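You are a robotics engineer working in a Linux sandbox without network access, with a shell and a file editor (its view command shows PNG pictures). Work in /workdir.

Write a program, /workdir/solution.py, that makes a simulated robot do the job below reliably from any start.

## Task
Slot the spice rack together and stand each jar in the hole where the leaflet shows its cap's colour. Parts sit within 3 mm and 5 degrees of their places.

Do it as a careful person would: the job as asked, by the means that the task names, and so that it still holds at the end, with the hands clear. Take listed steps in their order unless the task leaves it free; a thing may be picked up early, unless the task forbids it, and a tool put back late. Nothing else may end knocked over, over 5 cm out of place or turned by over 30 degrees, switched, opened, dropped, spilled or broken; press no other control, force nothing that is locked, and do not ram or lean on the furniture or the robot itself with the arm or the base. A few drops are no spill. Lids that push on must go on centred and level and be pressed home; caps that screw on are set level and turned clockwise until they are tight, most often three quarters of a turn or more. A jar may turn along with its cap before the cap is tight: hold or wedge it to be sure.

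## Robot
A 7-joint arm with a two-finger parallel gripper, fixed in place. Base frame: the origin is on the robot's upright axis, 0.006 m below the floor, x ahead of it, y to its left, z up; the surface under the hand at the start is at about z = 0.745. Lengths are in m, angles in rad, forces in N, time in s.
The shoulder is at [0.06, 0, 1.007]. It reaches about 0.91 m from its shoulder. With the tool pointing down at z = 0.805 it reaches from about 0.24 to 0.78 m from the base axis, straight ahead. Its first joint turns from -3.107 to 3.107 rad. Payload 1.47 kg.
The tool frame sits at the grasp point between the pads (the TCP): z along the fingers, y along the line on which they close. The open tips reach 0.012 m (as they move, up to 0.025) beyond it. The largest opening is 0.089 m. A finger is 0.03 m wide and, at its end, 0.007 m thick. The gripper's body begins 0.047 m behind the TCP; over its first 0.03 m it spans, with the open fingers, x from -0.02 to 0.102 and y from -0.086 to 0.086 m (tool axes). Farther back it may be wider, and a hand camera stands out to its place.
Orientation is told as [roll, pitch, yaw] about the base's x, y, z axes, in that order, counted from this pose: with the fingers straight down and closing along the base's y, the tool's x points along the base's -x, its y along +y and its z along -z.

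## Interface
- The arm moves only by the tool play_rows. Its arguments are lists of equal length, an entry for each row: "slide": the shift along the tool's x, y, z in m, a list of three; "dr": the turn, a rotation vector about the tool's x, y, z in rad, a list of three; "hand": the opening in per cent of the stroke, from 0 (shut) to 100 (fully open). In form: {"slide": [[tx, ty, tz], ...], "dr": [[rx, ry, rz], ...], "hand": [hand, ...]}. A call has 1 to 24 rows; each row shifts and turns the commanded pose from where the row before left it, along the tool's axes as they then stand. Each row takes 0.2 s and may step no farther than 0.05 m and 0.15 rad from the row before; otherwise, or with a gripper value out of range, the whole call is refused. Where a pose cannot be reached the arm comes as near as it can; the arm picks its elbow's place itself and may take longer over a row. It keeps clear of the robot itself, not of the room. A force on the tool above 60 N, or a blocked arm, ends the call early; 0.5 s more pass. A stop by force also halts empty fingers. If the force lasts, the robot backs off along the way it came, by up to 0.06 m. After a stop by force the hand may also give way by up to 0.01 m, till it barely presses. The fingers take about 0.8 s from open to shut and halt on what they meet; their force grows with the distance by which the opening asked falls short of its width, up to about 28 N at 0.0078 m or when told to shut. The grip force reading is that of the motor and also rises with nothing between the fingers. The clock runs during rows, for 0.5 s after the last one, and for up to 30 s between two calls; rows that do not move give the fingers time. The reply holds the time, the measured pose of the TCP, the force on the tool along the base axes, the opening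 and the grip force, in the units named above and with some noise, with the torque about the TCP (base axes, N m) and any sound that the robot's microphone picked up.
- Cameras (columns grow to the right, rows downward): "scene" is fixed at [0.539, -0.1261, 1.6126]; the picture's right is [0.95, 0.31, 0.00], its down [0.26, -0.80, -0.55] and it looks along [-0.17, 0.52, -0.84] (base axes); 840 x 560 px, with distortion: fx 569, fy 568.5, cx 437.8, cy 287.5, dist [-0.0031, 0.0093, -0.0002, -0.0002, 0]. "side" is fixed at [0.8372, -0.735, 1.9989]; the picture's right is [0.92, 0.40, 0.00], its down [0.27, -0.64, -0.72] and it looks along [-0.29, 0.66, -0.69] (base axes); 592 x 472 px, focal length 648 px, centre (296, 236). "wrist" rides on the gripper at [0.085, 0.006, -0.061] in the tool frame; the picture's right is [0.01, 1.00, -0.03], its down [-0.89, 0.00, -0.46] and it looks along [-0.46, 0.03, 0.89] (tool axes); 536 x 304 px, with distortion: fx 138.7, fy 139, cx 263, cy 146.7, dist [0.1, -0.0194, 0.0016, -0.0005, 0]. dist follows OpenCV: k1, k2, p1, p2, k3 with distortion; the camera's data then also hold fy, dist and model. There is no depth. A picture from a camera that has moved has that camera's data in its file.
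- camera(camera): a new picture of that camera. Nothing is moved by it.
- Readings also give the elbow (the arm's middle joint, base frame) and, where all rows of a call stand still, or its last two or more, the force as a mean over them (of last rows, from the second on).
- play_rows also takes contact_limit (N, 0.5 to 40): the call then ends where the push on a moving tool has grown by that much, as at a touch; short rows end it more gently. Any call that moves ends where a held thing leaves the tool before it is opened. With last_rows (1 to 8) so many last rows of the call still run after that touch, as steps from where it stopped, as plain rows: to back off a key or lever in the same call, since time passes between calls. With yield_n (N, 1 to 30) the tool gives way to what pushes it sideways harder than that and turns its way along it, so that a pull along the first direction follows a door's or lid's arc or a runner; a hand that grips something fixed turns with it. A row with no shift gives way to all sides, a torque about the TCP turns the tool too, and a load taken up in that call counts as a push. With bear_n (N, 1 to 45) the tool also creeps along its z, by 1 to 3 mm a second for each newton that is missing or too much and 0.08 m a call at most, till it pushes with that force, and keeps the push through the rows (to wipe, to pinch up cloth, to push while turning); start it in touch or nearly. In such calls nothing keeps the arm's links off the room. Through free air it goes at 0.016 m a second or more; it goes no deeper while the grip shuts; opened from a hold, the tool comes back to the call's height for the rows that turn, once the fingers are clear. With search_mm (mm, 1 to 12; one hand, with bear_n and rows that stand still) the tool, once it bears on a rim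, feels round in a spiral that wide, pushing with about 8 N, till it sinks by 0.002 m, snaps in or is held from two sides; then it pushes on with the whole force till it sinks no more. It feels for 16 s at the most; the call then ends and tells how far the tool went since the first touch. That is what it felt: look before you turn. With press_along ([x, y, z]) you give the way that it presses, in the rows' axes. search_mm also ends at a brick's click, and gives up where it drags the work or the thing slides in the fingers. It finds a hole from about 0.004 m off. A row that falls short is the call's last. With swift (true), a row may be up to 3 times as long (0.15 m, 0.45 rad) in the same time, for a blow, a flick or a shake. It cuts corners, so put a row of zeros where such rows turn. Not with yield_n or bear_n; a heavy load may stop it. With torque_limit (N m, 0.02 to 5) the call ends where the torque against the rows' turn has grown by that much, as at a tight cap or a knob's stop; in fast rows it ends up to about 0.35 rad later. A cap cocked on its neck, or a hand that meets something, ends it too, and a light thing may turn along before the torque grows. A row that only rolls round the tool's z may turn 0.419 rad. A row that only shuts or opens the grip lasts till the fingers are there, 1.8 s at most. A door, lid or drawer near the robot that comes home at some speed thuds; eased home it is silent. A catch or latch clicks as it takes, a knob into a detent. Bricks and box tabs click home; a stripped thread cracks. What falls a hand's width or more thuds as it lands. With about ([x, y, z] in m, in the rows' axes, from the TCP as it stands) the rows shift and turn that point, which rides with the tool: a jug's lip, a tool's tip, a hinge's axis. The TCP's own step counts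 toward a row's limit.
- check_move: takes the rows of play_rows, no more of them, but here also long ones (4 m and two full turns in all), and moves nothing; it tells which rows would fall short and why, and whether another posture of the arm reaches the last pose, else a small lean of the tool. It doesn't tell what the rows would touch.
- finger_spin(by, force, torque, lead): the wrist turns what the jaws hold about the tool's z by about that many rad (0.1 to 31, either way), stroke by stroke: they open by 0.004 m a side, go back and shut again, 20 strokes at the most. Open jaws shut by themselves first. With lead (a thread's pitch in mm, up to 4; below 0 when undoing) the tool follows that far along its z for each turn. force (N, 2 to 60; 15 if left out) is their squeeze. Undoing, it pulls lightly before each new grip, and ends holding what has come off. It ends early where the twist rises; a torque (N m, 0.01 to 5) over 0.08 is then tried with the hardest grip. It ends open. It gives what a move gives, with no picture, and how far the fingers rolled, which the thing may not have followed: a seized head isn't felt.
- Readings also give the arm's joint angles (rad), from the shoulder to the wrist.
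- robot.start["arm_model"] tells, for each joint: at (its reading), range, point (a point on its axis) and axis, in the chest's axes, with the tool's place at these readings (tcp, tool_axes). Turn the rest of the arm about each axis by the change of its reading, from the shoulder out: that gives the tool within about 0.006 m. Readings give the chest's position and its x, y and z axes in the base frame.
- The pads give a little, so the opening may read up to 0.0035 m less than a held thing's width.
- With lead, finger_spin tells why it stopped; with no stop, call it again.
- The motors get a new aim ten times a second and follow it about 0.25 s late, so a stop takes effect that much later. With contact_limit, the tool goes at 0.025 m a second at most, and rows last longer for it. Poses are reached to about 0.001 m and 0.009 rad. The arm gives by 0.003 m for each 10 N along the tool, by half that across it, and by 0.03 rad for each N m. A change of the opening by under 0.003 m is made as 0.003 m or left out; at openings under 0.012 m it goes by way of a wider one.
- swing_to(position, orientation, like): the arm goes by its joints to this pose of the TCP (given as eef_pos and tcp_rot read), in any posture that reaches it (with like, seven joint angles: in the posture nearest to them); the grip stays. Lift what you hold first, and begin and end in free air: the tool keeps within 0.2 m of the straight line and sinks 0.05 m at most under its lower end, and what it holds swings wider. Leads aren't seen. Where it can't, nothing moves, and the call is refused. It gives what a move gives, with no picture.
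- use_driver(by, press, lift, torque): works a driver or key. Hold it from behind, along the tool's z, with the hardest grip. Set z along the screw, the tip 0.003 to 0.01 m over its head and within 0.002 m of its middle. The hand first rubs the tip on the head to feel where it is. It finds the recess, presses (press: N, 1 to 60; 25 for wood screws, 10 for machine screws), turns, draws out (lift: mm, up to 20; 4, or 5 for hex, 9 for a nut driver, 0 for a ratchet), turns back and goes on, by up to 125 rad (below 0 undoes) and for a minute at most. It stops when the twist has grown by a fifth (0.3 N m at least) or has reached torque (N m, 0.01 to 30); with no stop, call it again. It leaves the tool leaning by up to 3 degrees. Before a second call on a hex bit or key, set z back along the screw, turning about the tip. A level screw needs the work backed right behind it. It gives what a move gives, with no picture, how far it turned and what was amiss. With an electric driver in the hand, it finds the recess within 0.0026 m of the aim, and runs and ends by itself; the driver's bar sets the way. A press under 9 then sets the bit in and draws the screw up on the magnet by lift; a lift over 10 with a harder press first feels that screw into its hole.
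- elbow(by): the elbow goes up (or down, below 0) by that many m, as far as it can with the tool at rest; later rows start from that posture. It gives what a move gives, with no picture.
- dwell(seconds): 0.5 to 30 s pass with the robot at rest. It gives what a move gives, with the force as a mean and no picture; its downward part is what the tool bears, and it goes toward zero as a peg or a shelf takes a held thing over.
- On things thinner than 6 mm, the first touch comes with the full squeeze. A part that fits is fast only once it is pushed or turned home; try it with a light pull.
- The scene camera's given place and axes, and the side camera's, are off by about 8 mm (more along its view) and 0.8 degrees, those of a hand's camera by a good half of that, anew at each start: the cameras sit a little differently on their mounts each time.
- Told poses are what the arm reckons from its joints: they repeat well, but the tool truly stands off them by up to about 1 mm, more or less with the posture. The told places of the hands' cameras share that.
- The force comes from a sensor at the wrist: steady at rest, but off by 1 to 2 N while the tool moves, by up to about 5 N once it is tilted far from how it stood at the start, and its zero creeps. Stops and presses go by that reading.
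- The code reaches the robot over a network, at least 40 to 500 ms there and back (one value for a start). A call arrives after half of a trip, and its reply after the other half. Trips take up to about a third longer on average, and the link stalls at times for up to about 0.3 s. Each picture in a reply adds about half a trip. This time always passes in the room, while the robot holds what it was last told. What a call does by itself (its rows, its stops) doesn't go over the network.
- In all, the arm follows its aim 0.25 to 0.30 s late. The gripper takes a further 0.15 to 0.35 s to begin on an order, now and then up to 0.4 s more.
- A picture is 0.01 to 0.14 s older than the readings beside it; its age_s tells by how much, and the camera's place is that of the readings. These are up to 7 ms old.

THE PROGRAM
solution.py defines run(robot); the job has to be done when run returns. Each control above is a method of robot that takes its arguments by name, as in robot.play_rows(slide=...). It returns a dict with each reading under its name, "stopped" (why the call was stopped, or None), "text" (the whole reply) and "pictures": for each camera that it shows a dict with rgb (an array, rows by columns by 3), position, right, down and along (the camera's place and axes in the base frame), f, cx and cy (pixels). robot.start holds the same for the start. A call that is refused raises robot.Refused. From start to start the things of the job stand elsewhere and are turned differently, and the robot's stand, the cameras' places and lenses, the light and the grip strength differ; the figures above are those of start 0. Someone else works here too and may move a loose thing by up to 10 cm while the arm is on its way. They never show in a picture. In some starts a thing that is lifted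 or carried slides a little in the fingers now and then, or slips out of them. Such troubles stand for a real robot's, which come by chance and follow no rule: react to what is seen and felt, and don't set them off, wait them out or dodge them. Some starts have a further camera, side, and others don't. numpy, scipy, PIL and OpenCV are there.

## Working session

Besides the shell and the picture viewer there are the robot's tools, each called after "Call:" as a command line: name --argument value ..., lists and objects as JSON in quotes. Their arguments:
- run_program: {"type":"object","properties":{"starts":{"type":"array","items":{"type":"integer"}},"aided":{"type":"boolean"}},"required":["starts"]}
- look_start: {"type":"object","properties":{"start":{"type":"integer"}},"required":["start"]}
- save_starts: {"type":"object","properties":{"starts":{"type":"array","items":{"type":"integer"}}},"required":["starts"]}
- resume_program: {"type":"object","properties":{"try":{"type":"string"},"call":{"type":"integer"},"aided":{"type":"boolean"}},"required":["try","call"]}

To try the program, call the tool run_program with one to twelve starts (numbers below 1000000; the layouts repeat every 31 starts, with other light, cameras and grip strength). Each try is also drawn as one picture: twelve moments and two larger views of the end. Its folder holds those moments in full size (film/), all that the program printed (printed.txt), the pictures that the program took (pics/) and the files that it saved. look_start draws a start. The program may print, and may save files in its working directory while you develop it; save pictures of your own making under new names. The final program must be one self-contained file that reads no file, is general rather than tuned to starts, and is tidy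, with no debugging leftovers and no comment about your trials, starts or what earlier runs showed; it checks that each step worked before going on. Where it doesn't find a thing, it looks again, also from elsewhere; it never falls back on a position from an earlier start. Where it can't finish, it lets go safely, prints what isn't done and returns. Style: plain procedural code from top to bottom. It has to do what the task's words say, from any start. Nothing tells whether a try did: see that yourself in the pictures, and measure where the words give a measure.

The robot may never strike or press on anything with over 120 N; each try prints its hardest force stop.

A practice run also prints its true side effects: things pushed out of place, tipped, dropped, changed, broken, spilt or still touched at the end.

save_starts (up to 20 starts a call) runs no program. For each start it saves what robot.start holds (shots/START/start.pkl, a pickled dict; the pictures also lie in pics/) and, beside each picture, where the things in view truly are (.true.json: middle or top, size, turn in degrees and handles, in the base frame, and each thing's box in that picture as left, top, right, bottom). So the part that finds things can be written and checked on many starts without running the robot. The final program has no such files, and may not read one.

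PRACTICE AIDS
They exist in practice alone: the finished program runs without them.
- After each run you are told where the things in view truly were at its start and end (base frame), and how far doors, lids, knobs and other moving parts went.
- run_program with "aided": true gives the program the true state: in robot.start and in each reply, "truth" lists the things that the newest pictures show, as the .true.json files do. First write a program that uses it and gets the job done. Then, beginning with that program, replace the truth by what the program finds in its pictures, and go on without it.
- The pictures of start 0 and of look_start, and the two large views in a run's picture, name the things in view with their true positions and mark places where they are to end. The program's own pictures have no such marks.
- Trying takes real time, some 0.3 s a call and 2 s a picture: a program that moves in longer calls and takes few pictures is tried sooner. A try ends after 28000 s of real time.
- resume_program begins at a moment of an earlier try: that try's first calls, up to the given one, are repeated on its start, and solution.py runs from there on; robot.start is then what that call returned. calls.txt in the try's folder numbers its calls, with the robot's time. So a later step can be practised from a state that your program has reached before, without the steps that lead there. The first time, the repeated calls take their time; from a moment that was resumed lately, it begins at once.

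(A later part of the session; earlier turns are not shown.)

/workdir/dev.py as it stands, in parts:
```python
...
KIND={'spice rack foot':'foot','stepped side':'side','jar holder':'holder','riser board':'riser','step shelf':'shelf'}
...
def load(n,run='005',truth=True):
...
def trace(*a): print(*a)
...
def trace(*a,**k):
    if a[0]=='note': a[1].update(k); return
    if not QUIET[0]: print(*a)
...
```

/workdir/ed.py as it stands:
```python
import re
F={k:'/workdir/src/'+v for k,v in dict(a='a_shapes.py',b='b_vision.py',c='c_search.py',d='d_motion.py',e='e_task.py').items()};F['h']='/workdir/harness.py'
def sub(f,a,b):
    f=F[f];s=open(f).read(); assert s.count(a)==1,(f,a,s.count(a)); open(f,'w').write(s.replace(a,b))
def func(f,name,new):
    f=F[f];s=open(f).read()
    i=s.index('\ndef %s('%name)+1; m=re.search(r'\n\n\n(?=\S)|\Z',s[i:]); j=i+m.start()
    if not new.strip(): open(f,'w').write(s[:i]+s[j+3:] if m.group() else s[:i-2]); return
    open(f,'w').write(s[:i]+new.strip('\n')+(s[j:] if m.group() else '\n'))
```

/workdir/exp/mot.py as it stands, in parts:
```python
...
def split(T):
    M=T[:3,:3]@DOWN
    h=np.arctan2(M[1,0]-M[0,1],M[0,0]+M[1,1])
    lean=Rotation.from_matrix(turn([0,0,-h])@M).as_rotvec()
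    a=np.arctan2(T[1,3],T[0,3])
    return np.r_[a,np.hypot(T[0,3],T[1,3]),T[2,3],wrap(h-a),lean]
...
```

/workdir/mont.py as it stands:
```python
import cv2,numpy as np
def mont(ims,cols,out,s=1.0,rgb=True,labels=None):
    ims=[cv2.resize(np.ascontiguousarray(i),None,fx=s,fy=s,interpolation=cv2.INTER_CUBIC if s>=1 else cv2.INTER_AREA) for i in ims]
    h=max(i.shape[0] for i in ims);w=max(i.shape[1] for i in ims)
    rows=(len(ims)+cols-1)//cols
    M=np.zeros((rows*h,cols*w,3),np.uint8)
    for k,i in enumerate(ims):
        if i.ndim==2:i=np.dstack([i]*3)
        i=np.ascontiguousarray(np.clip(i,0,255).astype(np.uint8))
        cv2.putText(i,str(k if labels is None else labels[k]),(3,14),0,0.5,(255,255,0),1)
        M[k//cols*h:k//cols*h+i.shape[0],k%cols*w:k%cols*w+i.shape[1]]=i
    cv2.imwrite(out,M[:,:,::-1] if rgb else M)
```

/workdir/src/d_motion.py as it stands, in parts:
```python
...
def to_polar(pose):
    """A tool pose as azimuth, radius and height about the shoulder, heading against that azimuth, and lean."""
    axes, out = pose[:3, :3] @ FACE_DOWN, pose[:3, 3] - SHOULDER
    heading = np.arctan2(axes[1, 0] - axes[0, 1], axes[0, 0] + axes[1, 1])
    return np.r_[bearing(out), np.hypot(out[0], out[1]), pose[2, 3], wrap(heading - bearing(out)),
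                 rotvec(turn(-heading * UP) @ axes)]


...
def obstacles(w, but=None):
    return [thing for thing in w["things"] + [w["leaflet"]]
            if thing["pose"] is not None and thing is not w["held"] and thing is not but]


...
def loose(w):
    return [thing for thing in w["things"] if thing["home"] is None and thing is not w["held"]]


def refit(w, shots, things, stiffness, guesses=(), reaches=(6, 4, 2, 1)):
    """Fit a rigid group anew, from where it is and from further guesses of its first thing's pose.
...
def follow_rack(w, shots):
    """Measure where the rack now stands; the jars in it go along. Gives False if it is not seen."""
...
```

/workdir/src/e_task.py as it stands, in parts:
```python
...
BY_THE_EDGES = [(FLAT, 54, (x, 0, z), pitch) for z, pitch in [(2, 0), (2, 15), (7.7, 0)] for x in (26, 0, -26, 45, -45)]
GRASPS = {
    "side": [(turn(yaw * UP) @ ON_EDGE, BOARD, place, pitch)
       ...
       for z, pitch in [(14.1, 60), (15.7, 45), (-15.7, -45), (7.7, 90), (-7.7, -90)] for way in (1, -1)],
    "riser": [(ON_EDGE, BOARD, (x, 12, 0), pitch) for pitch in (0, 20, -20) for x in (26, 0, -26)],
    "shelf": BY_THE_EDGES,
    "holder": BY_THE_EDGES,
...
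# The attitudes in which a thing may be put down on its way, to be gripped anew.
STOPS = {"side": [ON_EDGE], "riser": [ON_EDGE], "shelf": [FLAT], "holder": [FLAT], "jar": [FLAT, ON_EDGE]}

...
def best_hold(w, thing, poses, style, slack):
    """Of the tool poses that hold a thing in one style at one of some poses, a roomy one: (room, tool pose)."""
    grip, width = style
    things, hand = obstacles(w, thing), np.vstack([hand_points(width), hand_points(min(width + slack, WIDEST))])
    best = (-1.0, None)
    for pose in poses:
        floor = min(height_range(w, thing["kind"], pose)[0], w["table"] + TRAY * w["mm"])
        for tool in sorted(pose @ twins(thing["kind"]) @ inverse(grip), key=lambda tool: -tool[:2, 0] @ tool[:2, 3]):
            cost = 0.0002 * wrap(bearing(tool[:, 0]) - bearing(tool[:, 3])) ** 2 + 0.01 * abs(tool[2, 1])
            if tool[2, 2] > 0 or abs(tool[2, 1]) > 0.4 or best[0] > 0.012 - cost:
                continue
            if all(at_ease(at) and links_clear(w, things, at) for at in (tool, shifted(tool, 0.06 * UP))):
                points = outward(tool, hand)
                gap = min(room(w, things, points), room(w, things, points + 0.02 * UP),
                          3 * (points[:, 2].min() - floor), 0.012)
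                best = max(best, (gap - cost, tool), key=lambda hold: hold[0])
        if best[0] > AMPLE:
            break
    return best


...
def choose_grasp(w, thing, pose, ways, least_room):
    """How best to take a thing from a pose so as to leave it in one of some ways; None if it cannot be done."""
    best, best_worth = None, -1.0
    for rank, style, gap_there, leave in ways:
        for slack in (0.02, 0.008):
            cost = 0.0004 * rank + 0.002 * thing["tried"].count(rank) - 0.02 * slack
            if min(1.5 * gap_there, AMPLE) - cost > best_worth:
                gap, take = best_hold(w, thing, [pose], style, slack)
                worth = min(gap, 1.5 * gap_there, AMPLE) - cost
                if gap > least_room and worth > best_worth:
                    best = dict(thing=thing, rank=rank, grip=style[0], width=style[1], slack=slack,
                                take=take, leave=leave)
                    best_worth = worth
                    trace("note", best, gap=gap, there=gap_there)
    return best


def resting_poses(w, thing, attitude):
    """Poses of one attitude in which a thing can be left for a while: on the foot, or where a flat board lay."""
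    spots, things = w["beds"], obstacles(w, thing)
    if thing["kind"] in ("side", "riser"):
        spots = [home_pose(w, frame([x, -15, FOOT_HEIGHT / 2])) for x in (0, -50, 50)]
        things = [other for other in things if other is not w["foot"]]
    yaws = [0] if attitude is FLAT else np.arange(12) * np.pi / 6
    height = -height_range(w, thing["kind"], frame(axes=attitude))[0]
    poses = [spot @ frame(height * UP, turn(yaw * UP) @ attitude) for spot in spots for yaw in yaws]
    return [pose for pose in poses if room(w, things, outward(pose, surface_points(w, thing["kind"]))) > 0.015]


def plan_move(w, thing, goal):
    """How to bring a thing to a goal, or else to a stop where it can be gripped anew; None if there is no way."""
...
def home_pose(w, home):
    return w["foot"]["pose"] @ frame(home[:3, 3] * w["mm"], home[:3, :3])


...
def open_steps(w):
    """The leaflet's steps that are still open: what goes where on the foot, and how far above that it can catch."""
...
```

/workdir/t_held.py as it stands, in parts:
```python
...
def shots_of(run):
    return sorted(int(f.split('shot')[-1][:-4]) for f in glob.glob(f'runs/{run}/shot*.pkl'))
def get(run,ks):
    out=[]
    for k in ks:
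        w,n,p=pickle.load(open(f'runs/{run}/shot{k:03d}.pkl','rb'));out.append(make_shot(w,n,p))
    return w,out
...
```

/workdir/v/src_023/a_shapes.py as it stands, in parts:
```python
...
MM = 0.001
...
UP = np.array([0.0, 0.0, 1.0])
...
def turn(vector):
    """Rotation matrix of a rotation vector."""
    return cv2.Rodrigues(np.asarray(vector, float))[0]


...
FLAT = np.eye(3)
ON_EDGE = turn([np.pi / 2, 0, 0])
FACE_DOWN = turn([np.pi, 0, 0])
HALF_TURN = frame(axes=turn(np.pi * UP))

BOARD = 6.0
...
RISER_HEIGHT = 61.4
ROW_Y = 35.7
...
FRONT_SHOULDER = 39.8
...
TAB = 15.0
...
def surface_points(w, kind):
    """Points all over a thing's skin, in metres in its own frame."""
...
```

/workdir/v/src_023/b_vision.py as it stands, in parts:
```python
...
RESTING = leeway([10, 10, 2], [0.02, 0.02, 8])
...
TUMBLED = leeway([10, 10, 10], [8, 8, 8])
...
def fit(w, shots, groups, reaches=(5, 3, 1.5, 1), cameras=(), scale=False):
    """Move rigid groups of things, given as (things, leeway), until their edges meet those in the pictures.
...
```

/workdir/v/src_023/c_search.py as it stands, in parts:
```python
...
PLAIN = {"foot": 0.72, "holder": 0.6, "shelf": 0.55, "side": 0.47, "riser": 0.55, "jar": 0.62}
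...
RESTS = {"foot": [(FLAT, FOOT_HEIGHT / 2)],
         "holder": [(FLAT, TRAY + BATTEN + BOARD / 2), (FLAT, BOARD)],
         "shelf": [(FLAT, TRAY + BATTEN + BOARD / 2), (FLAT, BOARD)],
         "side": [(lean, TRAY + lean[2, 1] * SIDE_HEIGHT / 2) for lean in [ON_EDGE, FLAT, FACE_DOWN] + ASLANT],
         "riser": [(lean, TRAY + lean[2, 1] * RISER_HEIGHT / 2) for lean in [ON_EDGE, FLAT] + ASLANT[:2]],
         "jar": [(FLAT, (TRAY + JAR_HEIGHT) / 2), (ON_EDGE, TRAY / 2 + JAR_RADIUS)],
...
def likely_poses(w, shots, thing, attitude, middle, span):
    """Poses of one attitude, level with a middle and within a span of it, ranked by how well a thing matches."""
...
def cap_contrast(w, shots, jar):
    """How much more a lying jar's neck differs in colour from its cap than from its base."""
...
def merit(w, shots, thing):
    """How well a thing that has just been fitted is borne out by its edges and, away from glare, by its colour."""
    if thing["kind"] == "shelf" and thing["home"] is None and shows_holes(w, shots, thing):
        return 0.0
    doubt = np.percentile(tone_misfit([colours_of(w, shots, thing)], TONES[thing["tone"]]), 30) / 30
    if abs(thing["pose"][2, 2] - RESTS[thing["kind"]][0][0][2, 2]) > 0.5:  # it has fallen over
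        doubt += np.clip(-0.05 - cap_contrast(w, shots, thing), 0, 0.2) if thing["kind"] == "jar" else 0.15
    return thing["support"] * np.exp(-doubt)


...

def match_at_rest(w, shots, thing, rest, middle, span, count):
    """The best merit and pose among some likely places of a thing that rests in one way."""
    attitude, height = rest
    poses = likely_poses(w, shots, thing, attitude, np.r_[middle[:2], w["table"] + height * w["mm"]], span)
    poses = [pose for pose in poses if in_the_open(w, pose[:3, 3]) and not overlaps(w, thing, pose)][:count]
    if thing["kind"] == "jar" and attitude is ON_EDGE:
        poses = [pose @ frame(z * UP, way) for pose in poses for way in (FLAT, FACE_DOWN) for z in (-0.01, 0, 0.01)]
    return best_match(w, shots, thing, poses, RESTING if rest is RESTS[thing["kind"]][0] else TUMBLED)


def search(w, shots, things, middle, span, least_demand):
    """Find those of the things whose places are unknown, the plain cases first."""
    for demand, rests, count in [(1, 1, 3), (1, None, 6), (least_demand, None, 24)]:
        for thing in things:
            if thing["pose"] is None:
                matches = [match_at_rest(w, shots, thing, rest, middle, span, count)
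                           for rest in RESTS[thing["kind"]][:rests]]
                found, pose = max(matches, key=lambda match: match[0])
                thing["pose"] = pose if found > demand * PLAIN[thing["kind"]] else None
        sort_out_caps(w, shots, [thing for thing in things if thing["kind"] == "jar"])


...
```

```bash
cd /workdir && sed -n 100,296p src/b_vision.py; cat t_held.py | head -40; cat dev.py | head -60
```

```text
        passing = np.sum((centres - eye) ** 2, 1) - (unit(points - eye) @ (centres - eye).T) ** 2
        hidden |= (passing < radii ** 2).any(1)
    return hidden


def in_sight(w, shot, thing, points):
    """Which of a thing's surface points a picture shows."""
    eye = camera_pose(w, shot)[:3, 3]
    seen = in_picture(shot, project(w, shot, points))
    points = points[seen]
    if len(points):
        hidden = behind_robot(w, shot, points) | behind_thing(w, thing, points, eye, -0.5)
        others = [t for t in w["things"] if t is not thing and t is not w["held"] and t["pose"] is not None]
        if shot["load"] is not None and thing is not w["held"]:
            others.append(shot["load"])
        for other in others:
            hidden |= behind_thing(w, other, points, eye, 1.0)
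        seen[seen.copy()] = ~hidden
    return seen


# ---------------------------------------------------------------- fitting shapes to edges

TO_EDGE_CHANNELS = np.array([[0.27, 0.27, 0.27], [0.9, 0.0, -0.9], [-0.7, 1.4, -0.7]], np.float32)
WOOD_TINT = {"foot": [1, 0, -1], "shelf": [1, 0, -1], "side": [0.3, 0.7, -1], "riser": [0.3, 0.7, -1],
             "holder": [0.3, 0.7, -1], "jar": [0, 0, 0], "plan": [0, 0, 0]}


def board_edges(shape, eye, pixel):
    """A board's edges as an eye sees them: points, tangents, outward ways, and whether the wood ends there."""
    rim, half = shape["rim"], shape["half"][2]
    normals = np.c_[shape["normals"], np.zeros(len(rim))]
    tangents = np.cross(UP, normals)
    face = np.copysign(1, eye[2])
    near, far = np.c_[rim, np.full(len(rim), face * half)], np.c_[rim, np.full(len(rim), -face * half)]
    sight = eye - near
    wall_shown = np.sum(normals * sight, 1) > 0
    wall_pixels = 2 * half * np.abs(unit(np.cross(sight, tangents))[:, 2]) / np.linalg.norm(sight, axis=1) / pixel
    far_hidden = shape_distance(shape, (far + (eye - far) * 2 * half / (abs(eye[2]) + half)) * [1, 1, 0]) < 0
    face_shown = abs(eye[2]) > half
    plain = ~wall_shown & face_shown
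    thin = wall_shown & (wall_pixels < 1.3) & ~far_hidden
    broad = wall_shown & ~thin
    sideways = np.tile(face * UP, (len(rim), 1))
    groups = [(near, normals, plain, 1), ((near + far) / 2, normals, thin, 1),
              (far, -sideways, broad, 1), (near, sideways, broad, 0 if face_shown else 1)]
    return [np.concatenate(column) for column in zip(*[
        (points[use], tangents[use], ways[use], np.full(use.sum(), ends)) for points, ways, use, ends in groups])]


def jar_edges(eye):
    """A jar's edges as an eye sees them, in the same form as a board's."""
    angles = bearing(eye) + np.arange(24) * np.pi / 12
    radial = np.c_[np.cos(angles), np.sin(angles), np.zeros(24)]
    front = radial @ eye > JAR_RADIUS + 0.3 * np.linalg.norm(eye)
    back = radial @ eye < JAR_RADIUS
    top = JAR_HEIGHT / 2
    rings = [(top, CAP_RADIUS, ~back | (eye[2] > top)), (top - CAP_HEIGHT, CAP_RADIUS, front),
             (-top, JAR_RADIUS, back if eye[2] < -top else front)]
    parts = [(radial[use] * radius + z * UP, np.cross(UP, radial[use]), radial[use]) for z, radius, use in rings]
    if front.any():
        heights = np.linspace(-top + 6, top - 4, 15)
        radii = np.where(heights > top - CAP_HEIGHT, CAP_RADIUS, JAR_RADIUS)
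        for way in (-1, 1):
            angle = bearing(eye) + way * np.arccos(JAR_RADIUS / np.hypot(eye[0], eye[1]))
            flank = np.tile([np.cos(angle), np.sin(angle), 0], (15, 1))
            parts.append((flank * radii[:, None] + heights[:, None] * UP, np.tile(UP, (15, 1)), flank))
    points, tangents, ways = [np.vstack(column) for column in zip(*parts)]
    return points, tangents, ways, np.zeros(len(points))


def visible_edges(w, shot, thing):
    """The edges of a thing that a picture should show, in the thing's own millimetres."""
    eye = inward(thing["pose"], camera_pose(w, shot)[:3, 3]) / w["mm"]
    if thing["kind"] == "jar":
        edges = jar_edges(eye)
    else:
        edges = board_edges(SHAPES[thing["kind"]], eye, 1 / shot["focal"][0])
    points = outward(thing["pose"], edges[0] * w["mm"])
    seen = in_sight(w, shot, thing, points) & (np.abs(np.sum(unit(eye - edges[0]) * edges[1], 1)) < 0.97)
    if thing["kind"] in ("side", "riser") and abs(thing["pose"][2, 2]) < 0.5:
        seen &= points[:, 2] > w["table"] + (FOOT_HEIGHT + 3) * w["mm"]  # rails and shade hide the lower edge
    return [column[seen] for column in edges]


def measure_edges(w, shot, thing, edges, reach):
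    """Look across each expected edge for the real one.

    Gives the points, how many pixels each moves per metre, the misses in pixels and the edges' strengths.
    """
    points = outward(thing["pose"], edges[0] * w["mm"])
    axes = thing["pose"][:3, :3]
    pixels = project(w, shot, points + np.vstack([np.zeros(3), np.eye(3) * 1e-5])[:, None])
    slopes = (pixels[1:] - pixels[0]) / 1e-5
    along = unit(np.einsum("knj,nk->nj", slopes, edges[1] @ axes.T))
    across = along[:, ::-1] * [1, -1]
    rates = np.einsum("knj,nj->nk", slopes, across)
    outwards = np.sign(np.sum(rates * (edges[2] @ axes.T), 1)) * edges[3]
    spans = np.clip(reach * np.linalg.norm(rates, axis=1), 1.5, 14)[:, None]
    steps = np.arange(-np.ceil(spans.max()) - 3, np.ceil(spans.max()) + 3.1, 0.5)
    line = pixels[0][:, None] + steps[:, None] * across[:, None]
    profile = sum(sample(shot["image"], line + side * along[:, None]) for side in (-1.2, 0, 1.2)) / 3
    change = 2 * ndimage.gaussian_filter1d(profile, 1.3, axis=1, order=1)
    strength = np.linalg.norm(change @ TO_EDGE_CHANNELS.T, axis=2)
    peak = (strength >= np.roll(strength, 1, 1)) & (strength > np.roll(strength, -1, 1)) & (np.abs(steps) <= spans)
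    wrong_way = (change @ WOOD_TINT[thing["kind"]]) * outwards[:, None] > 0
    worth = peak * strength * np.where(wrong_way, 0.15, 1)
    best = np.clip(np.argmax(np.sqrt(worth) * np.exp(-0.5 * (steps / spans) ** 2), 1), 1, len(steps) - 2)
    rows = np.arange(len(best))
    a, b, c = strength[rows, best - 1], strength[rows, best], strength[rows, best + 1]
    misses = steps[best] + np.clip(0.25 * (c - a) / np.maximum(2 * b - a - c, 1e-9), -0.5, 0.5)
    return points, rates, misses, np.clip(worth[rows, best] / 0.04 - 0.25, 0, 1)


def leeway(shift, swing, axes=np.eye(3)):
    """Stiffness of a pose against shifts (mm) along and swings (degrees) about given axes."""
    both = np.kron(np.eye(2), axes)
    return both @ np.diag(np.r_[np.array(shift) * MM, np.array(swing) * DEG] ** -2.0) @ both.T


RESTING = leeway([10, 10, 2], [0.02, 0.02, 8])
LEVEL = leeway([10, 10, 0.1], [0.02, 0.02, 8])
TUMBLED = leeway([10, 10, 10], [8, 8, 8])
MOUNT_LEEWAY = {"scene": leeway([8, 8, 14], [0.8] * 3), "wrist": leeway([4, 4, 8], [0.5] * 3)}
DRIFT_LEEWAY = {"scene": leeway([0.4] * 3, [0.01] * 3), "wrist": leeway([0.25] * 3, [0.04] * 3)}
EDGE_NOISE = 0.7
CAMERAS = ("wrist", "scene")


def fit(w, shots, groups, reaches=(5, 3, 1.5, 1), cameras=(), scale=False):
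    """Move rigid groups of things, given as (things, leeway), until their edges meet those in the pictures.

    The named cameras' mounts and the kit's scale are fitted along if asked. Each thing is given its
    "support" (the share of its expected edges that were found) and "shown" (how many were expected).
    """
    stiffness = [stiff for _, stiff in groups] + [DRIFT_LEEWAY[shot["name"]] for shot in shots]
    stiffness += [MOUNT_LEEWAY[name] for name in cameras]
    size = 6 * len(stiffness) + 1
    prior = np.zeros((size, size))
    for i, stiff in enumerate(stiffness):
        prior[6 * i:6 * i + 6, 6 * i:6 * i + 6] = stiff
    prior[-1, -1] = 1e3 if scale else 1e14
    begun = [np.eye(4)] * len(groups) + [shot["drift"] for shot in shots] + [w["mount"][name] for name in cameras]
    total = np.r_[np.ravel([(pose[:3, 3], rotvec(pose)) for pose in begun]), 0]
    for reach in reaches:
        blocks = edge_equations(w, shots, groups, cameras, reach * MM)
        step = np.zeros(size)
        for width in (1.0, 0.6, 0.4, 0.3):
            matrix, pull = prior.copy(), -prior @ total
            for _, columns, slopes, misses, strengths, spans in blocks:
                weights = strengths / (1 + ((misses - slopes @ step[columns]) / (width * spans)) ** 2) ** 2
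                weighted = slopes.T * weights / EDGE_NOISE ** 2
                matrix[np.ix_(columns, columns)] += weighted @ slopes
                pull[columns] += weighted @ misses
            step = np.linalg.solve(matrix, pull)
        total += step
        changes = list(step[:-1].reshape(-1, 6))
        for things, _ in groups:
            change, pivot = changes.pop(0), things[0]["pose"][:3, 3]
            for thing in things:
                thing["pose"] = shifted(turned(thing["pose"], change[3:], pivot), change[:3])
        for holder, key in [(shot, "drift") for shot in shots] + [(w["mount"], name) for name in cameras]:
            change = changes.pop(0)
            holder[key] = holder[key] @ frame(change[:3], turn(change[3:]))
        w["mm"] *= 1 + step[-1] * scale
    for thing in [thing for things, _ in groups for thing in things]:
        found = [strengths * (np.abs(misses - slopes @ step[columns]) < 0.45 * spans)
                 for owner, columns, slopes, misses, strengths, spans in blocks if owner is thing]
        thing["shown"] = sum(len(part) for part in found)
        thing["support"] = sum(part.sum() for part in found) / (thing["shown"] + 4)
    for shot in shots:
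        shot["drift"] = np.eye(4)


def edge_equations(w, shots, groups, cameras, reach):
    """For each thing in each picture: how its edges' misses depend on the unknowns of a fit."""
    blocks = []
    scale_column = 6 * (len(groups) + len(shots) + len(cameras))
    for s, shot in enumerate(shots):
        camera = camera_pose(w, shot)
        camera_slots = [len(groups) + s]
        if shot["name"] in cameras:
            camera_slots.append(len(groups) + len(shots) + cameras.index(shot["name"]))
        for g, (things, _) in enumerate(groups):
            columns = np.r_[np.ravel([6 * slot + np.arange(6) for slot in [g] + camera_slots]), scale_column]
            for thing in things:
                edges = visible_edges(w, shot, thing)
                if len(edges[0]) < 3:
                    continue
                points, rates, misses, strengths = measure_edges(w, shot, thing, edges, reach)
                by_thing = np.c_[rates, np.cross(points - things[0]["pose"][:3, 3], rates)]
                by_camera = -np.c_[rates @ camera[:3, :3], np.cross(points - camera[:3, 3], rates) @ camera[:3, :3]]
                by_scale = np.sum(rates * (points - thing["pose"][:3, 3]), 1)
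                slopes = np.column_stack([by_thing] + [by_camera] * len(camera_slots) + [by_scale])
                spans = np.clip(reach * np.linalg.norm(rates, axis=1), 2.2, 14)
                blocks.append((thing, columns, slopes, misses, strengths, spans))
    return blocks
from dev import *
import os
def shots_of(run):
    return sorted(int(f.split('shot')[-1][:-4]) for f in glob.glob(f'runs/{run}/shot*.pkl'))
def get(run,ks):
    out=[]
    for k in ks:
        w,n,p=pickle.load(open(f'runs/{run}/shot{k:03d}.pkl','rb'));out.append(make_shot(w,n,p))
    return w,out
def truth_of(w,t):
    c=[true_pose(u)[1] for u in w['truth'] if true_pose(u)[0]==t['kind'] and 'leaflet' not in u['name'] and (t['kind']!='jar' or NAMES.get(u['name'].split()[0])==t['tone'])]
    return min(c,key=lambda p:apart(p,t['pose'])) if c else None
if __name__=='__main__':
  import dev
  dev.trace=lambda *a:0
  for run in sys.argv[1:]:
    ks=shots_of(run)
    for k in ks:
        w,n,p=pickle.load(open(f'runs/{run}/shot{k:03d}.pkl','rb'))
        if n!='wrist' or w['held'] is None: continue
        w,S=get(run,[k,k+1]);L=w['held'];T=truth_of(w,L)
        if T is None: continue
        R=tool_pose(w['now'])[:3,:3]
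        p0=L['pose'].copy()
        ok=measure_grip(w,S)
        print(run,k,L['name'].ljust(11),ok,'prior-true',np.round((p0-T)[:3,3]@R/MM,1),'meas-true',np.round((L['pose']-T)[:3,3]@R/MM,1),'rot',np.round(rotvec(L['pose']@inverse(p0))@R/DEG,1))
import pickle,json,glob,time,sys
for f in sorted(glob.glob('/workdir/src/*.py')): exec(compile(open(f).read(),f,'exec'))
from mont import mont
np.set_printoptions(suppress=True,linewidth=170,precision=3)
KIND={'spice rack foot':'foot','stepped side':'side','jar holder':'holder','riser board':'riser','step shelf':'shelf'}
class Rb: pass
def true_pose(t):
    k=KIND.get(t['name'],'jar');Z=turn([0,0,t['yaw']*DEG])
    R=Z
    if k=='side':R=Z@turn([0,0,np.pi/2])@ON_EDGE
    if k=='riser' or (k=='jar' and t['tilt']>45):R=Z@ON_EDGE
    return k,frame(t['centre'],R)
def world(st):
    rb=Rb();rb.start=st
    return dict(robot=rb,now=st,held=None,mm=MM,things=[],mount=dict(scene=np.eye(4),wrist=np.eye(4)),middle=np.array([0.4,0.38,0.74]),table=0.74,leaflet=None)
def load(n,run='005',truth=True):
    st,L=pickle.load(open(f'/workdir/runs/{run}_start{n}/log.pkl','rb'))
    w=world(st)
    T=list(st['truth'])
    for l in L:
        for t in l['truth'] or []:
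            if 'jar' in t['name'] and t['name'] not in [u['name'] for u in T]: T.append(t)
    w['middle']=np.array(T[0]['centre'])
    w['table']=T[0]['foot_top_z'][0]
    if truth:
        w['things']=[dict(zip(('kind','pose'),true_pose(t)),name=t['name']) for t in T]
        w['mm']=T[0]['size'][0]/270
    shots=[]
    for l in L:
        w['now']=l['now'];shots.append(make_shot(w,l['name'],l['pic']))
    return w,shots,T
def draw(w,shot,things=None,s=2,box=None):
    im=np.clip(shot['image']*170,0,255).astype(np.uint8)
    im=cv2.resize(im,None,fx=s,fy=s,interpolation=cv2.INTER_CUBIC)
    for t in things or w['things']:
        if t['pose'] is None: continue
        e=visible_edges(w,shot,t)
        if len(e[0])<3:continue
        P,r,m,q=measure_edges(w,shot,t,e,0.001)
        for uv,mi,qi in zip(project(w,shot,P),m,q):
            cv2.circle(im,tuple(np.round((uv+0.5)*s-0.5).astype(int)),1,(0,255,0) if abs(mi)<1 and qi>0.3 else (255,0,0),-1)
    if box: im=im[int(box[1]*s):int(box[3]*s),int(box[0]*s):int(box[2]*s)]
    return im

def trace(*a): print(*a)
NAMES=dict(paprika='red',chilli='orange',turmeric='yellow',basil='green',ginger='teal',salt='blue',sumac='purple',garlic='pink',cumin='brown',pepper='black')
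def kit():
    return [dict(kind=k,tone=t,name=k,pose=None) for k,t in [('foot','dark wood'),('holder','light wood'),('holder','light wood'),('riser','light wood'),('side','light wood'),('side','light wood'),('shelf','dark wood')]]+[dict(kind='jar',tone=c,name=c,pose=None) for c in CAPS]
def compare(w,T):
    s=''
    for t in w['things']:
        if t['pose'] is None: s+=' %s:NONE'%t['name'];continue
        c=[true_pose(u)[1] for u in T if true_pose(u)[0]==t['kind'] and (t['kind']!='jar' or NAMES[u['name'].split()[0]]==t['tone'])]
        if not c: s+=' %s:?'%t['name'];continue
        p=min(c,key=lambda p:apart(p,t['pose']));ax=2 if t['kind']=='jar' else 0
        d=p[:3,ax]@t['pose'][:3,ax]
        if t['kind'] in('holder','shelf','riser'):d=abs(d)
        s+=' %s:%.1f/%.0f'%(t['name'][:3],apart(p,t['pose'])*1000,np.arccos(np.clip(d,-1,1))/DEG)
    return s
def plan_text(p):
```

```bash
cd /workdir && cat > t_fallen.py <<'E'
# replays the first tour of look_round after each dropped board
from t_held import *
import dev,re
dev.trace=lambda *a:0
for d in sorted(glob.glob('runs/*/trace.txt')):
    R=d.split('/')[1]
    if R<'017' or (sys.argv[1:] and not any(R.startswith(a) for a in sys.argv[1:])): continue
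    for l in open(d):
        m=re.search(r'\[(\d+)\] (?:SETBACK.* the (side|riser|shelf|holder) has slipped|INJECT drop (side|riser|shelf|holder))',l)
        if not m: continue
        k=int(m[1]);name=m[2] or m[3];ks=[j for j in shots_of(R) if j>k][:5]
        if len(ks)<5: continue
        w,S=get(R,ks);t0=time.time()
        T=[u for j in ks for u in pickle.load(open(f'runs/{R}/shot{j:03d}.pkl','rb'))[0]['truth'] or [] if KIND.get(u['name'])==name]
        follow_rack(w,S)
        for t in loose(w):
            if t['pose'] is not None:
                refit(w,S,[t],RESTING)
                if t['shown']>60 and merit(w,S,t)<0.85*PLAIN[t['kind']]: t['pose']=None
        L=[t for t in loose(w) if t['pose'] is None]
        search(w,S,L,np.r_[w['spot'][:2],w['table']],0.2,1)
        for t in L:
            if t['kind']!=name: print(R,k,'  also',t['name'],t['pose'] is not None);continue
            if t['pose'] is None: print(R,k,name,'NONE',{u['tilt'] for u in T});continue
            fit(w,S,[([t],TUMBLED)],(1,));u=min(T,key=lambda u:np.linalg.norm(u['centre']-t['pose'][:3,3]))
            print(R,k,name,'err %.1f'%(np.linalg.norm(u['centre']-t['pose'][:3,3])/MM),'tilt',u['tilt'],'merit %.2f support %.2f shown %d'%(merit(w,S,t),t['support'],t['shown']),'%.0fs'%(time.time()-t0),flush=True)
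E
timeout 560 python3 t_fallen.py
```

```text
019_start33 39 side err 1.1 tilt 5 merit 0.67 support 0.68 shown 517 2s
019_start33 95 side err 0.5 tilt 0 merit 0.79 support 0.81 shown 527 2s
019_start33 147 riser err 0.7 tilt 0 merit 0.95 support 0.98 shown 634 2s
019_start33 299 shelf err 0.7 tilt 0 merit 0.88 support 0.89 shown 1133 2s
019_start33 350 holder err 0.4 tilt 0 merit 0.90 support 0.92 shown 1964 1s
019_start33 351 holder err 0.4 tilt 0 merit 0.90 support 0.92 shown 1964 2s
019_start33 409 holder err 0.7 tilt 10 merit 0.79 support 0.82 shown 2074 2s
019_start36 41 side err 2.1 tilt 102 merit 0.73 support 0.85 shown 691 6s
019_start36 68 side err 1.5 tilt 44 merit 0.65 support 0.76 shown 719 6s
019_start39 39 side err 0.7 tilt 0 merit 0.80 support 0.84 shown 523 2s
019_start39 95 side err 0.6 tilt 4 merit 0.77 support 0.79 shown 546 2s
019_start39 193 riser err 0.6 tilt 74 merit 0.73 support 0.88 shown 810 4s
020_start37 37 side err 0.5 tilt 87 merit 0.74 support 0.88 shown 640 6s
020_start40 37 side err 0.3 tilt 0 merit 0.77 support 0.81 shown 537 2s
023_start20 148 holder err 0.9 tilt 0 merit 0.87 support 0.89 shown 1995 1s
023_start20 192 holder err 0.2 tilt 6 merit 0.83 support 0.87 shown 1939 1s
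024_start42 39 side err 198.8 tilt 57 merit 0.49 support 0.68 shown 189 18s
```

```bash
cd /workdir && cat > /tmp/e.py <<'E'
import sys; sys.path.insert(0,'/workdir')
from ed import *
sub('c','''        doubt += np.clip(-0.05 - cap_contrast(w, shots, thing), 0, 0.2) if thing["kind"] == "jar" else 0.15
''','''        if thing["kind"] == "jar":
            doubt += np.clip(-0.05 - cap_contrast(w, shots, thing), 0, 0.2)
        else:
            doubt += min(0.05 + 12 * len(shots) / (thing["shown"] + 1), 0.5)
''')
sub('c','''    poses = likely_poses(w, shots, thing, attitude, np.r_[middle[:2], w["table"] + height * w["mm"]], span)
''','''    middle = np.r_[middle[:2], w["table"] + (height + lift) * w["mm"]]
    poses = likely_poses(w, shots, thing, attitude, middle, span)
''')
sub('c','''def match_at_rest(w, shots, thing, rest, middle, span, count):
    """The best merit and pose among some likely places of a thing that rests in one way."""''','''def match_at_rest(w, shots, thing, rest, lift, middle, span, count):
    """The best merit and pose among some likely places of a thing that rests in one way, on something so high."""''')
sub('c','''    for demand, rests, count in [(1, 1, 3), (1, None, 6), (least_demand, None, 24)]:
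        for thing in things:
            if thing["pose"] is None:
                matches = [match_at_rest(w, shots, thing, rest, middle, span, count)
                           for rest in RESTS[thing["kind"]][:rests]]
''','''    for demand, rests, lifts, count in [(1, 1, [0], 3), (1, None, [0, 13], 6), (least_demand, None, [0, 7, 22], 16)]:
        for thing in things:
            if thing["pose"] is None:
                matches = [match_at_rest(w, shots, thing, rest, lift, middle, span, count)
                           for rest in RESTS[thing["kind"]][:rests] for lift in lifts]
''')
E
python3 /tmp/e.py; timeout 560 python3 t_fallen.py 019_start36 019_start39 020 024
```

```text
019_start36 41 side err 2.1 tilt 102 merit 0.74 support 0.85 shown 691 10s
019_start36 68 side err 1.5 tilt 44 merit 0.66 support 0.76 shown 719 10s
019_start39 39 side err 0.7 tilt 0 merit 0.80 support 0.84 shown 523 2s
019_start39 95 side err 0.6 tilt 4 merit 0.77 support 0.79 shown 546 1s
019_start39 193 riser err 0.6 tilt 74 merit 0.75 support 0.88 shown 810 7s
020_start37 37 side err 0.5 tilt 87 merit 0.74 support 0.88 shown 640 10s
020_start40 37 side err 0.3 tilt 0 merit 0.77 support 0.81 shown 537 2s
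024_start42 39 side err 1.4 tilt 57 merit 0.70 support 0.84 shown 621 11s
```

```bash
cd /workdir && sed -n 78,85p src/a_shapes.py && sed -n 140,166p src/a_shapes.py && cat > /tmp/e.py <<'E'
import sys; sys.path.insert(0,'/workdir')
from ed import *
sub('a','''FACE_DOWN = turn([np.pi, 0, 0])
''','''ON_END = turn([0, np.pi / 2, 0])
FACE_DOWN = turn([np.pi, 0, 0])
''')
sub('e','''    "riser": [(ON_EDGE, BOARD, (x, 12, 0), pitch) for pitch in (0, 20, -20) for x in (26, 0, -26)],
''','''    "riser": [(ON_EDGE, BOARD, (x, 12, 0), pitch) for pitch in (0, 20, -20, 45) for x in (26, 0, -26)]
    + [(FLAT, RISER_HEIGHT, (way * x, 0, z), way * pitch)
       for x in (-60, 0, 50) for z, pitch in [(14.1, 30), (15.7, 45), (7.7, 0)] for way in (1, -1)],
''')
sub('e','''"riser": [ON_EDGE], "shelf"''','''"riser": [ON_EDGE, ON_END], "shelf"''')
sub('e','''if tool[2, 2] > 0 or''','''if tool[2, 2] > 0.1 or''')
sub('e','''                    best = dict(thing=thing, rank=rank, grip=style[0], width=style[1], slack=slack,
                                take=take, leave=leave)''','''                    best = dict(thing=thing, rank=rank, grip=style[0], width=style[1], slack=slack, gap=gap,
                                take=take, leave=leave)''')
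sub('e','''trace("note", best, gap=gap, there=gap_there)''','''trace("note", best, there=gap_there)''')
E
python3 /tmp/e.py; cat >> t_fallen.py <<'E'
            step=[s for s in open_steps(w) if s[0]==name][0];t0=time.time();p=plan_move(w,t,home_pose(w,step[1]))
            print('    plan',p and ('direct' if p['direct'] else 'STOP',p['rank'],round(p['gap']/MM,1),np.round(to_polar(p['take'])[:6],2),np.round(to_polar(p['leave'])[:6],2)),'%.0fs'%(time.time()-t0))
            pickle.dump((w,[i for i,x in enumerate(w['things']) if x is t][0]),open(f'/tmp/fallen_{R}_{k}.pkl','wb'))
E
timeout 560 python3 t_fallen.py 019_start36 019_start39 020_start37 024
```

```text
# Every thing is a flat outline (its x and y) with a thickness (its z). Measures are
# nominal millimetres; the true size of the kit is measured as one common scale.

FLAT = np.eye(3)
ON_EDGE = turn([np.pi / 2, 0, 0])
FACE_DOWN = turn([np.pi, 0, 0])
HALF_TURN = frame(axes=turn(np.pi * UP))

    half = np.r_[np.abs(outline).max(0), thickness / 2]
    corner = half[:2] + 30
    solid = np.zeros((int(corner[1] * 8), int(corner[0] * 8)), np.uint8)
    for loop, value in [(outline, 1)] + [(hole, 0) for hole in holes]:
        cv2.fillPoly(solid, [np.round((loop + corner) * 4).astype(np.int32)], value)
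    field = (ndimage.distance_transform_edt(1 - solid) - ndimage.distance_transform_edt(solid)) / 4
    inner = np.argwhere(field[::24, ::24] < -2)[:, ::-1] * 6.0 - corner
    return dict(rim=np.array(rim), normals=np.array(normals), half=half, corner=corner,
                field=field.astype(np.float32), inner=inner)


SHAPES = {
    "foot": make_shape(oblong(0, 0, 270, 140), [oblong(-SIDE_X, 0, 7, 121), oblong(SIDE_X, 0, 7, 121),
                                                oblong(0, RISER_Y, 221, 7)], FOOT_HEIGHT),
    "side": make_shape(side_outline(), [], BOARD),
    "riser": make_shape(oblong(0, 0, 220, RISER_HEIGHT), [], BOARD),
    "shelf": make_shape(oblong(0, 0, 270, 54), [oblong(-SIDE_X, 0, 7, 41), oblong(SIDE_X, 0, 7, 41)], BOARD),
    "holder": make_shape(oblong(0, 0, 270, 54), [oblong(-SIDE_X, 0, 7, 21), oblong(SIDE_X, 0, 7, 21)]
                         + [circle(i * HOLE_PITCH, 0, 20) for i in range(-2, 3)], BOARD),
    "jar": make_shape(circle(0, 0, JAR_RADIUS), [], JAR_HEIGHT),
    "plan": make_shape(oblong(0, 0, 270, 140) * PLAN_SCALE, [circle(*dot, 18 * PLAN_SCALE) for dot in DOTS], 0.1),
    "leaflet": make_shape(oblong(0, 0, 460, 330), [], 4),
}


def shape_distance(shape, points):
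    """Signed distance of points from a shape, both in the shape's own millimetres."""
019_start36 41 side err 2.1 tilt 102 merit 0.74 support 0.85 shown 691 10sTraceback (most recent call last):
  File "/workdir/t_fallen.py", line 27, in <module>
    step=[s for s in open_steps(w) if s[0]==name][0];t0=time.time();p=plan_move(w,t,home_pose(w,step[1]))
                                                                      ~~~~~~~~~^^^^^^^^^^^^^^^^^^^^^^^^^^
  File "/workdir/src/e_task.py", line 131, in plan_move
    if not is_near(thing, pose, 20, 20) and choose_grasp(w, thing, pose, ways, 0.002)]
                                            ~~~~~~~~~~~~^^^^^^^^^^^^^^^^^^^^^^^^^^^^^
  File "/workdir/src/e_task.py", line 108, in choose_grasp
    trace("note", best, there=gap_there)
    ~~~~~^^^^^^^^^^^^^^^^^^^^^^^^^^^^^^^
TypeError: <lambda>() got an unexpected keyword argument 'there'
```

```bash
cd /workdir && sed -i 's/dev.trace=lambda \*a:0/dev.trace=lambda *a,**k:0/' t_fallen.py && timeout 560 python3 t_fallen.py 019_start36 019_start39 020_start37 024; sed -n 113,128p src/a_shapes.py
```

```text
019_start36 41 side err 2.1 tilt 102 merit 0.74 support 0.85 shown 691 10s
    plan None 1s
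019_start36 68 side err 1.5 tilt 44 merit 0.66 support 0.76 shown 719 10s
    plan ('direct', 16, np.float64(8.1), array([ 0.96,  0.47,  0.84, -0.11,  0.22,  0.05]), array([ 0.52,  0.58,  0.83, -2.23, -0.  ,  0.78])) 0s
019_start39 39 side err 0.7 tilt 0 merit 0.80 support 0.84 shown 523 1s
    plan ('direct', 1, np.float64(11.9), array([ 1.26,  0.59,  0.83, -0.58,  0.  , -0.01]), array([1.11, 0.64, 0.83, 2.64, 0.  , 0.  ])) 0s
019_start39 95 side err 0.6 tilt 4 merit 0.77 support 0.79 shown 546 1s
    plan ('direct', 2, np.float64(10.0), array([ 1.42,  0.48,  0.83,  2.42, -0.07, -0.34]), array([ 0.7 ,  0.55,  0.83, -0.1 , -0.  , -0.35])) 0s
019_start39 193 riser err 0.6 tilt 74 merit 0.75 support 0.88 shown 810 7s
    plan None 6s
020_start37 37 side err 0.5 tilt 87 merit 0.74 support 0.88 shown 640 10s
    plan ('STOP', 12, np.float64(4.0), array([ 1.4 ,  0.64,  0.79,  0.96, -0.  ,  0.47]), array([ 1.09,  0.63,  0.84, -1.43,  0.  , -1.05])) 1s
024_start42 39 side err 1.4 tilt 57 merit 0.70 support 0.84 shown 621 10s
    plan ('direct', 13, np.float64(0.0), array([ 1.36,  0.48,  0.83,  1.51, -0.12, -0.07]), array([ 1.13,  0.57,  0.83,  1.26,  0.  , -1.05])) 0s
DOTS = np.array(HOLES) * PLAN_SCALE


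def oblong(x, y, length, width):
    return np.array([[-1, -1], [1, -1], [1, 1], [-1, 1]]) * [length / 2, width / 2] + [x, y]


def circle(x, y, radius):
    angles = np.arange(32) * np.pi / 16
    return np.c_[x + radius * np.cos(angles), y + radius * np.sin(angles)]


def side_outline():
    marks = [60, ROW_Y + 20, ROW_Y + 10, ROW_Y - 10, ROW_Y - 20, 9, 10 - ROW_Y, -10 - ROW_Y, -60]
    heights = [SHELF_SHOULDER, BACK_SHOULDER, SIDE_HEIGHT, BACK_SHOULDER, SHELF_SHOULDER,
               FRONT_SHOULDER, FRONT_SHOULDER + TAB, FRONT_SHOULDER]
```

```bash
cd /workdir && cat > t_q2.py <<'E'
from t_held import *
ims=[]
for R,k in [('019_start36',41),('019_start39',193)]:
    ks=[j for j in shots_of(R) if j>k][:5]
    ims.append(np.hstack([cv2.resize(pickle.load(open(f'runs/{R}/shot{j:03d}.pkl','rb'))[2]['rgb'],(750,426)) for j in ks[2:5:2]]))
cv2.imwrite('/tmp/v.png',np.vstack(ims)[:,:,::-1])
E
python3 t_q2.py
```

```text
(no output)
```

View /tmp/v.png

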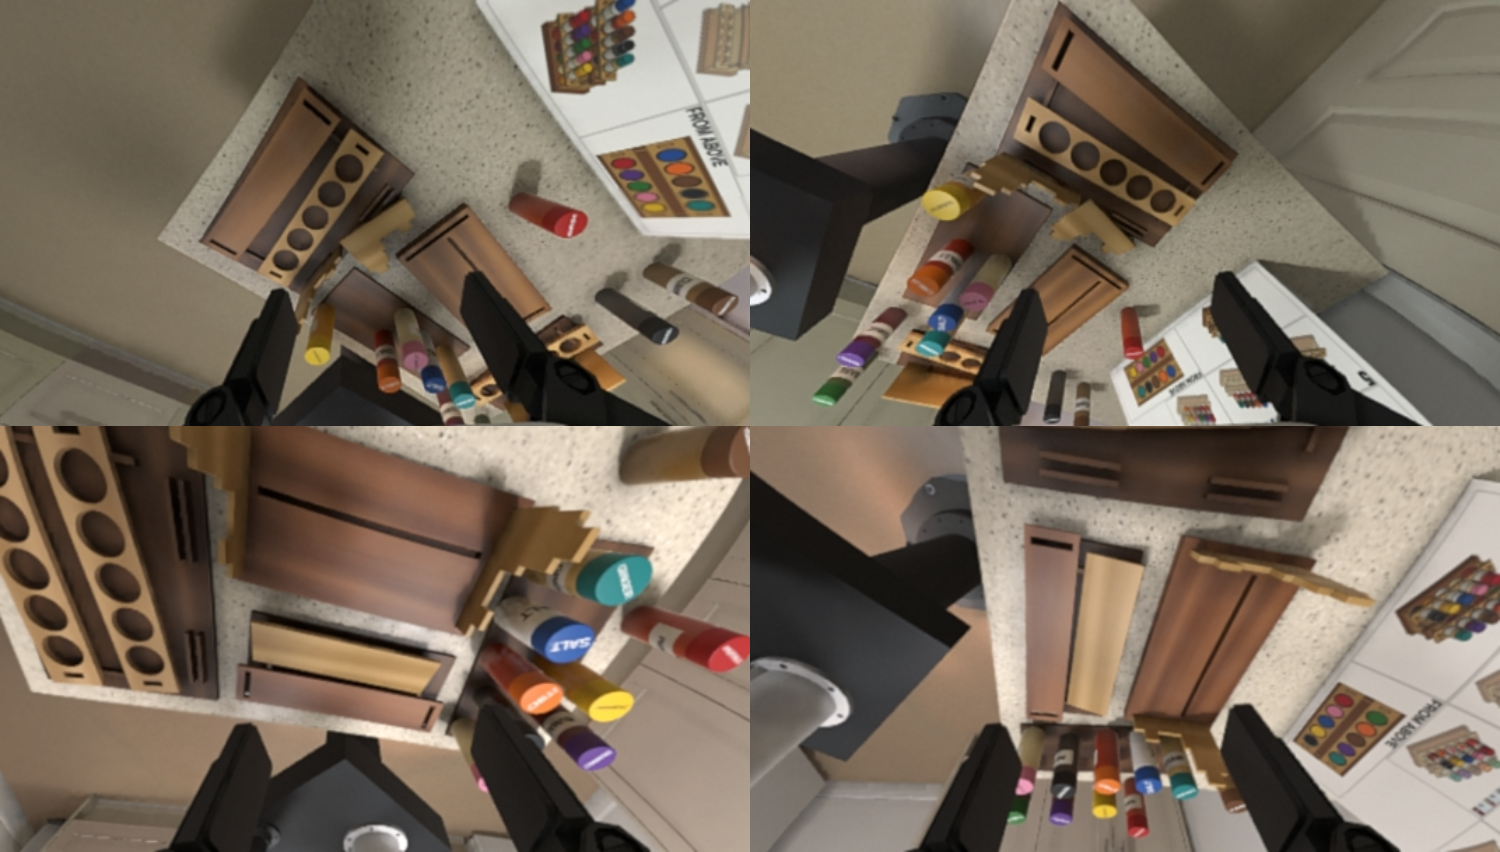

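```bash
cd /workdir && cat > /tmp/e.py <<'E'
import sys; sys.path.insert(0,'/workdir')
from ed import *
s=open('/workdir/src/e_task.py').read()
i=s.index('GRASPS = {');j=s.index('    "shelf": BY_THE_EDGES')
sub('e',s[i:j],'''OFF_THE_GROUND = [(14.1, 30), (15.7, 45), (7.7, 0)]
GRASPS = {
    "side": [(turn(yaw * UP) @ ON_EDGE, BOARD, place, pitch)
             for place, pitches in [((27, 20, 0), (0, 20, -20, 35)), ((-25, -18, 0), (0, 15))]
             for pitch in pitches for yaw in (0, np.pi)]
    + [(turn(way * np.pi / 2 * UP) @ ON_EDGE, 40, (ROW_Y, 26, -way * face * z), face * (90 - pitch))
       for z, pitch in OFF_THE_GROUND for face in (1, -1) for way in (1, -1)]
    + [(turn(yaw * UP) @ face, FRONT_SHOULDER + TAB, (-ROW_Y, -26, 7.7 * face[2, 2]), 0)
       for face in (FLAT, FACE_DOWN) for yaw in (0, np.pi)],
    "riser": [(ON_EDGE, BOARD, (x, 12, 0), pitch) for pitch in (0, 20, -20, 45) for x in (26, 0, -26)]
    + [(FLAT, RISER_HEIGHT, (way * x, 0, z), way * pitch)
       for x in (-60, 0, 50, -100) for z, pitch in OFF_THE_GROUND for way in (1, -1)],
''')
sub('e','''STOPS = {"side": [ON_EDGE], "riser": [ON_EDGE, ON_END], "shelf": [FLAT], "holder": [FLAT], "jar": [FLAT, ON_EDGE]}''',
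'''STOPS = {"side": [ON_EDGE, FLAT, FACE_DOWN], "riser": [ON_EDGE, ON_END, FLAT], "shelf": [FLAT], "holder": [FLAT],
         "jar": [FLAT, ON_EDGE]}''')
sub('e','''    spots, things = w["beds"], obstacles(w, thing)
''','''    spots, things, yaws = w["beds"], obstacles(w, thing), np.arange(12) * np.pi / 6
''')
sub('e','''    yaws = [0] if attitude is FLAT else np.arange(12) * np.pi / 6
''','''    elif attitude is FLAT:
        yaws = [0]
''')
sub('e','''surface_points(w, thing["kind"]))) > 0.015]''','''surface_points(w, thing["kind"]))) > 0.006]''')
E
python3 /tmp/e.py; cat > t_q3.py <<'E'
from t_held import *
import dev
dev.trace=lambda *a,**k:0
def chain(w,t):
    step=[s for s in open_steps(w) if s[0]==t['name']][0];out=[]
    for n in range(4):
        t0=time.time();p=plan_move(w,t,home_pose(w,step[1]))
        out.append(p and '%s r%d gap %.1f %s %s %.0fs'%('direct' if p['direct'] else 'STOP',p['rank'],p['gap']/MM,np.round(to_polar(p['take'])[:6],2),np.round(to_polar(p['leave'])[:6],2),time.time()-t0))
        if not p or p['direct']: break
        t['pose']=p['leave']@p['grip']
    return out
if __name__=='__main__':
  for f in sorted(glob.glob('/tmp/fallen_*.pkl')):
    w,i=pickle.load(open(f,'rb'));t=w['things'][i]
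    if abs(t['pose'][2,2])<0.3: continue
    print(f[12:],t['name'],*chain(w,t),sep='\n    ')
E
python3 t_q3.py
```

```text
019_start36_41.pkl
    side
    None
019_start36_68.pkl
    side
    direct r18 gap 8.1 [ 0.96  0.47  0.84 -0.11  0.22  0.05] [ 0.52  0.58  0.83 -2.23 -0.    0.78] 0s
019_start39_193.pkl
    riser
    None
020_start37_37.pkl
    side
    STOP r12 gap 4.0 [ 1.4   0.64  0.79  0.96 -0.    0.47] [ 1.09  0.63  0.84 -1.43  0.   -1.05] 1s
    direct r1 gap 10.3 [ 1.05  0.62  0.84 -2.95  0.    0.  ] [1.18 0.68 0.83 2.67 0.   0.  ] 0s
024_start42_39.pkl
    side
    direct r13 gap 0.0 [ 1.36  0.48  0.83  1.51 -0.12 -0.07] [ 1.13  0.57  0.83  1.26  0.   -1.05] 0s
```

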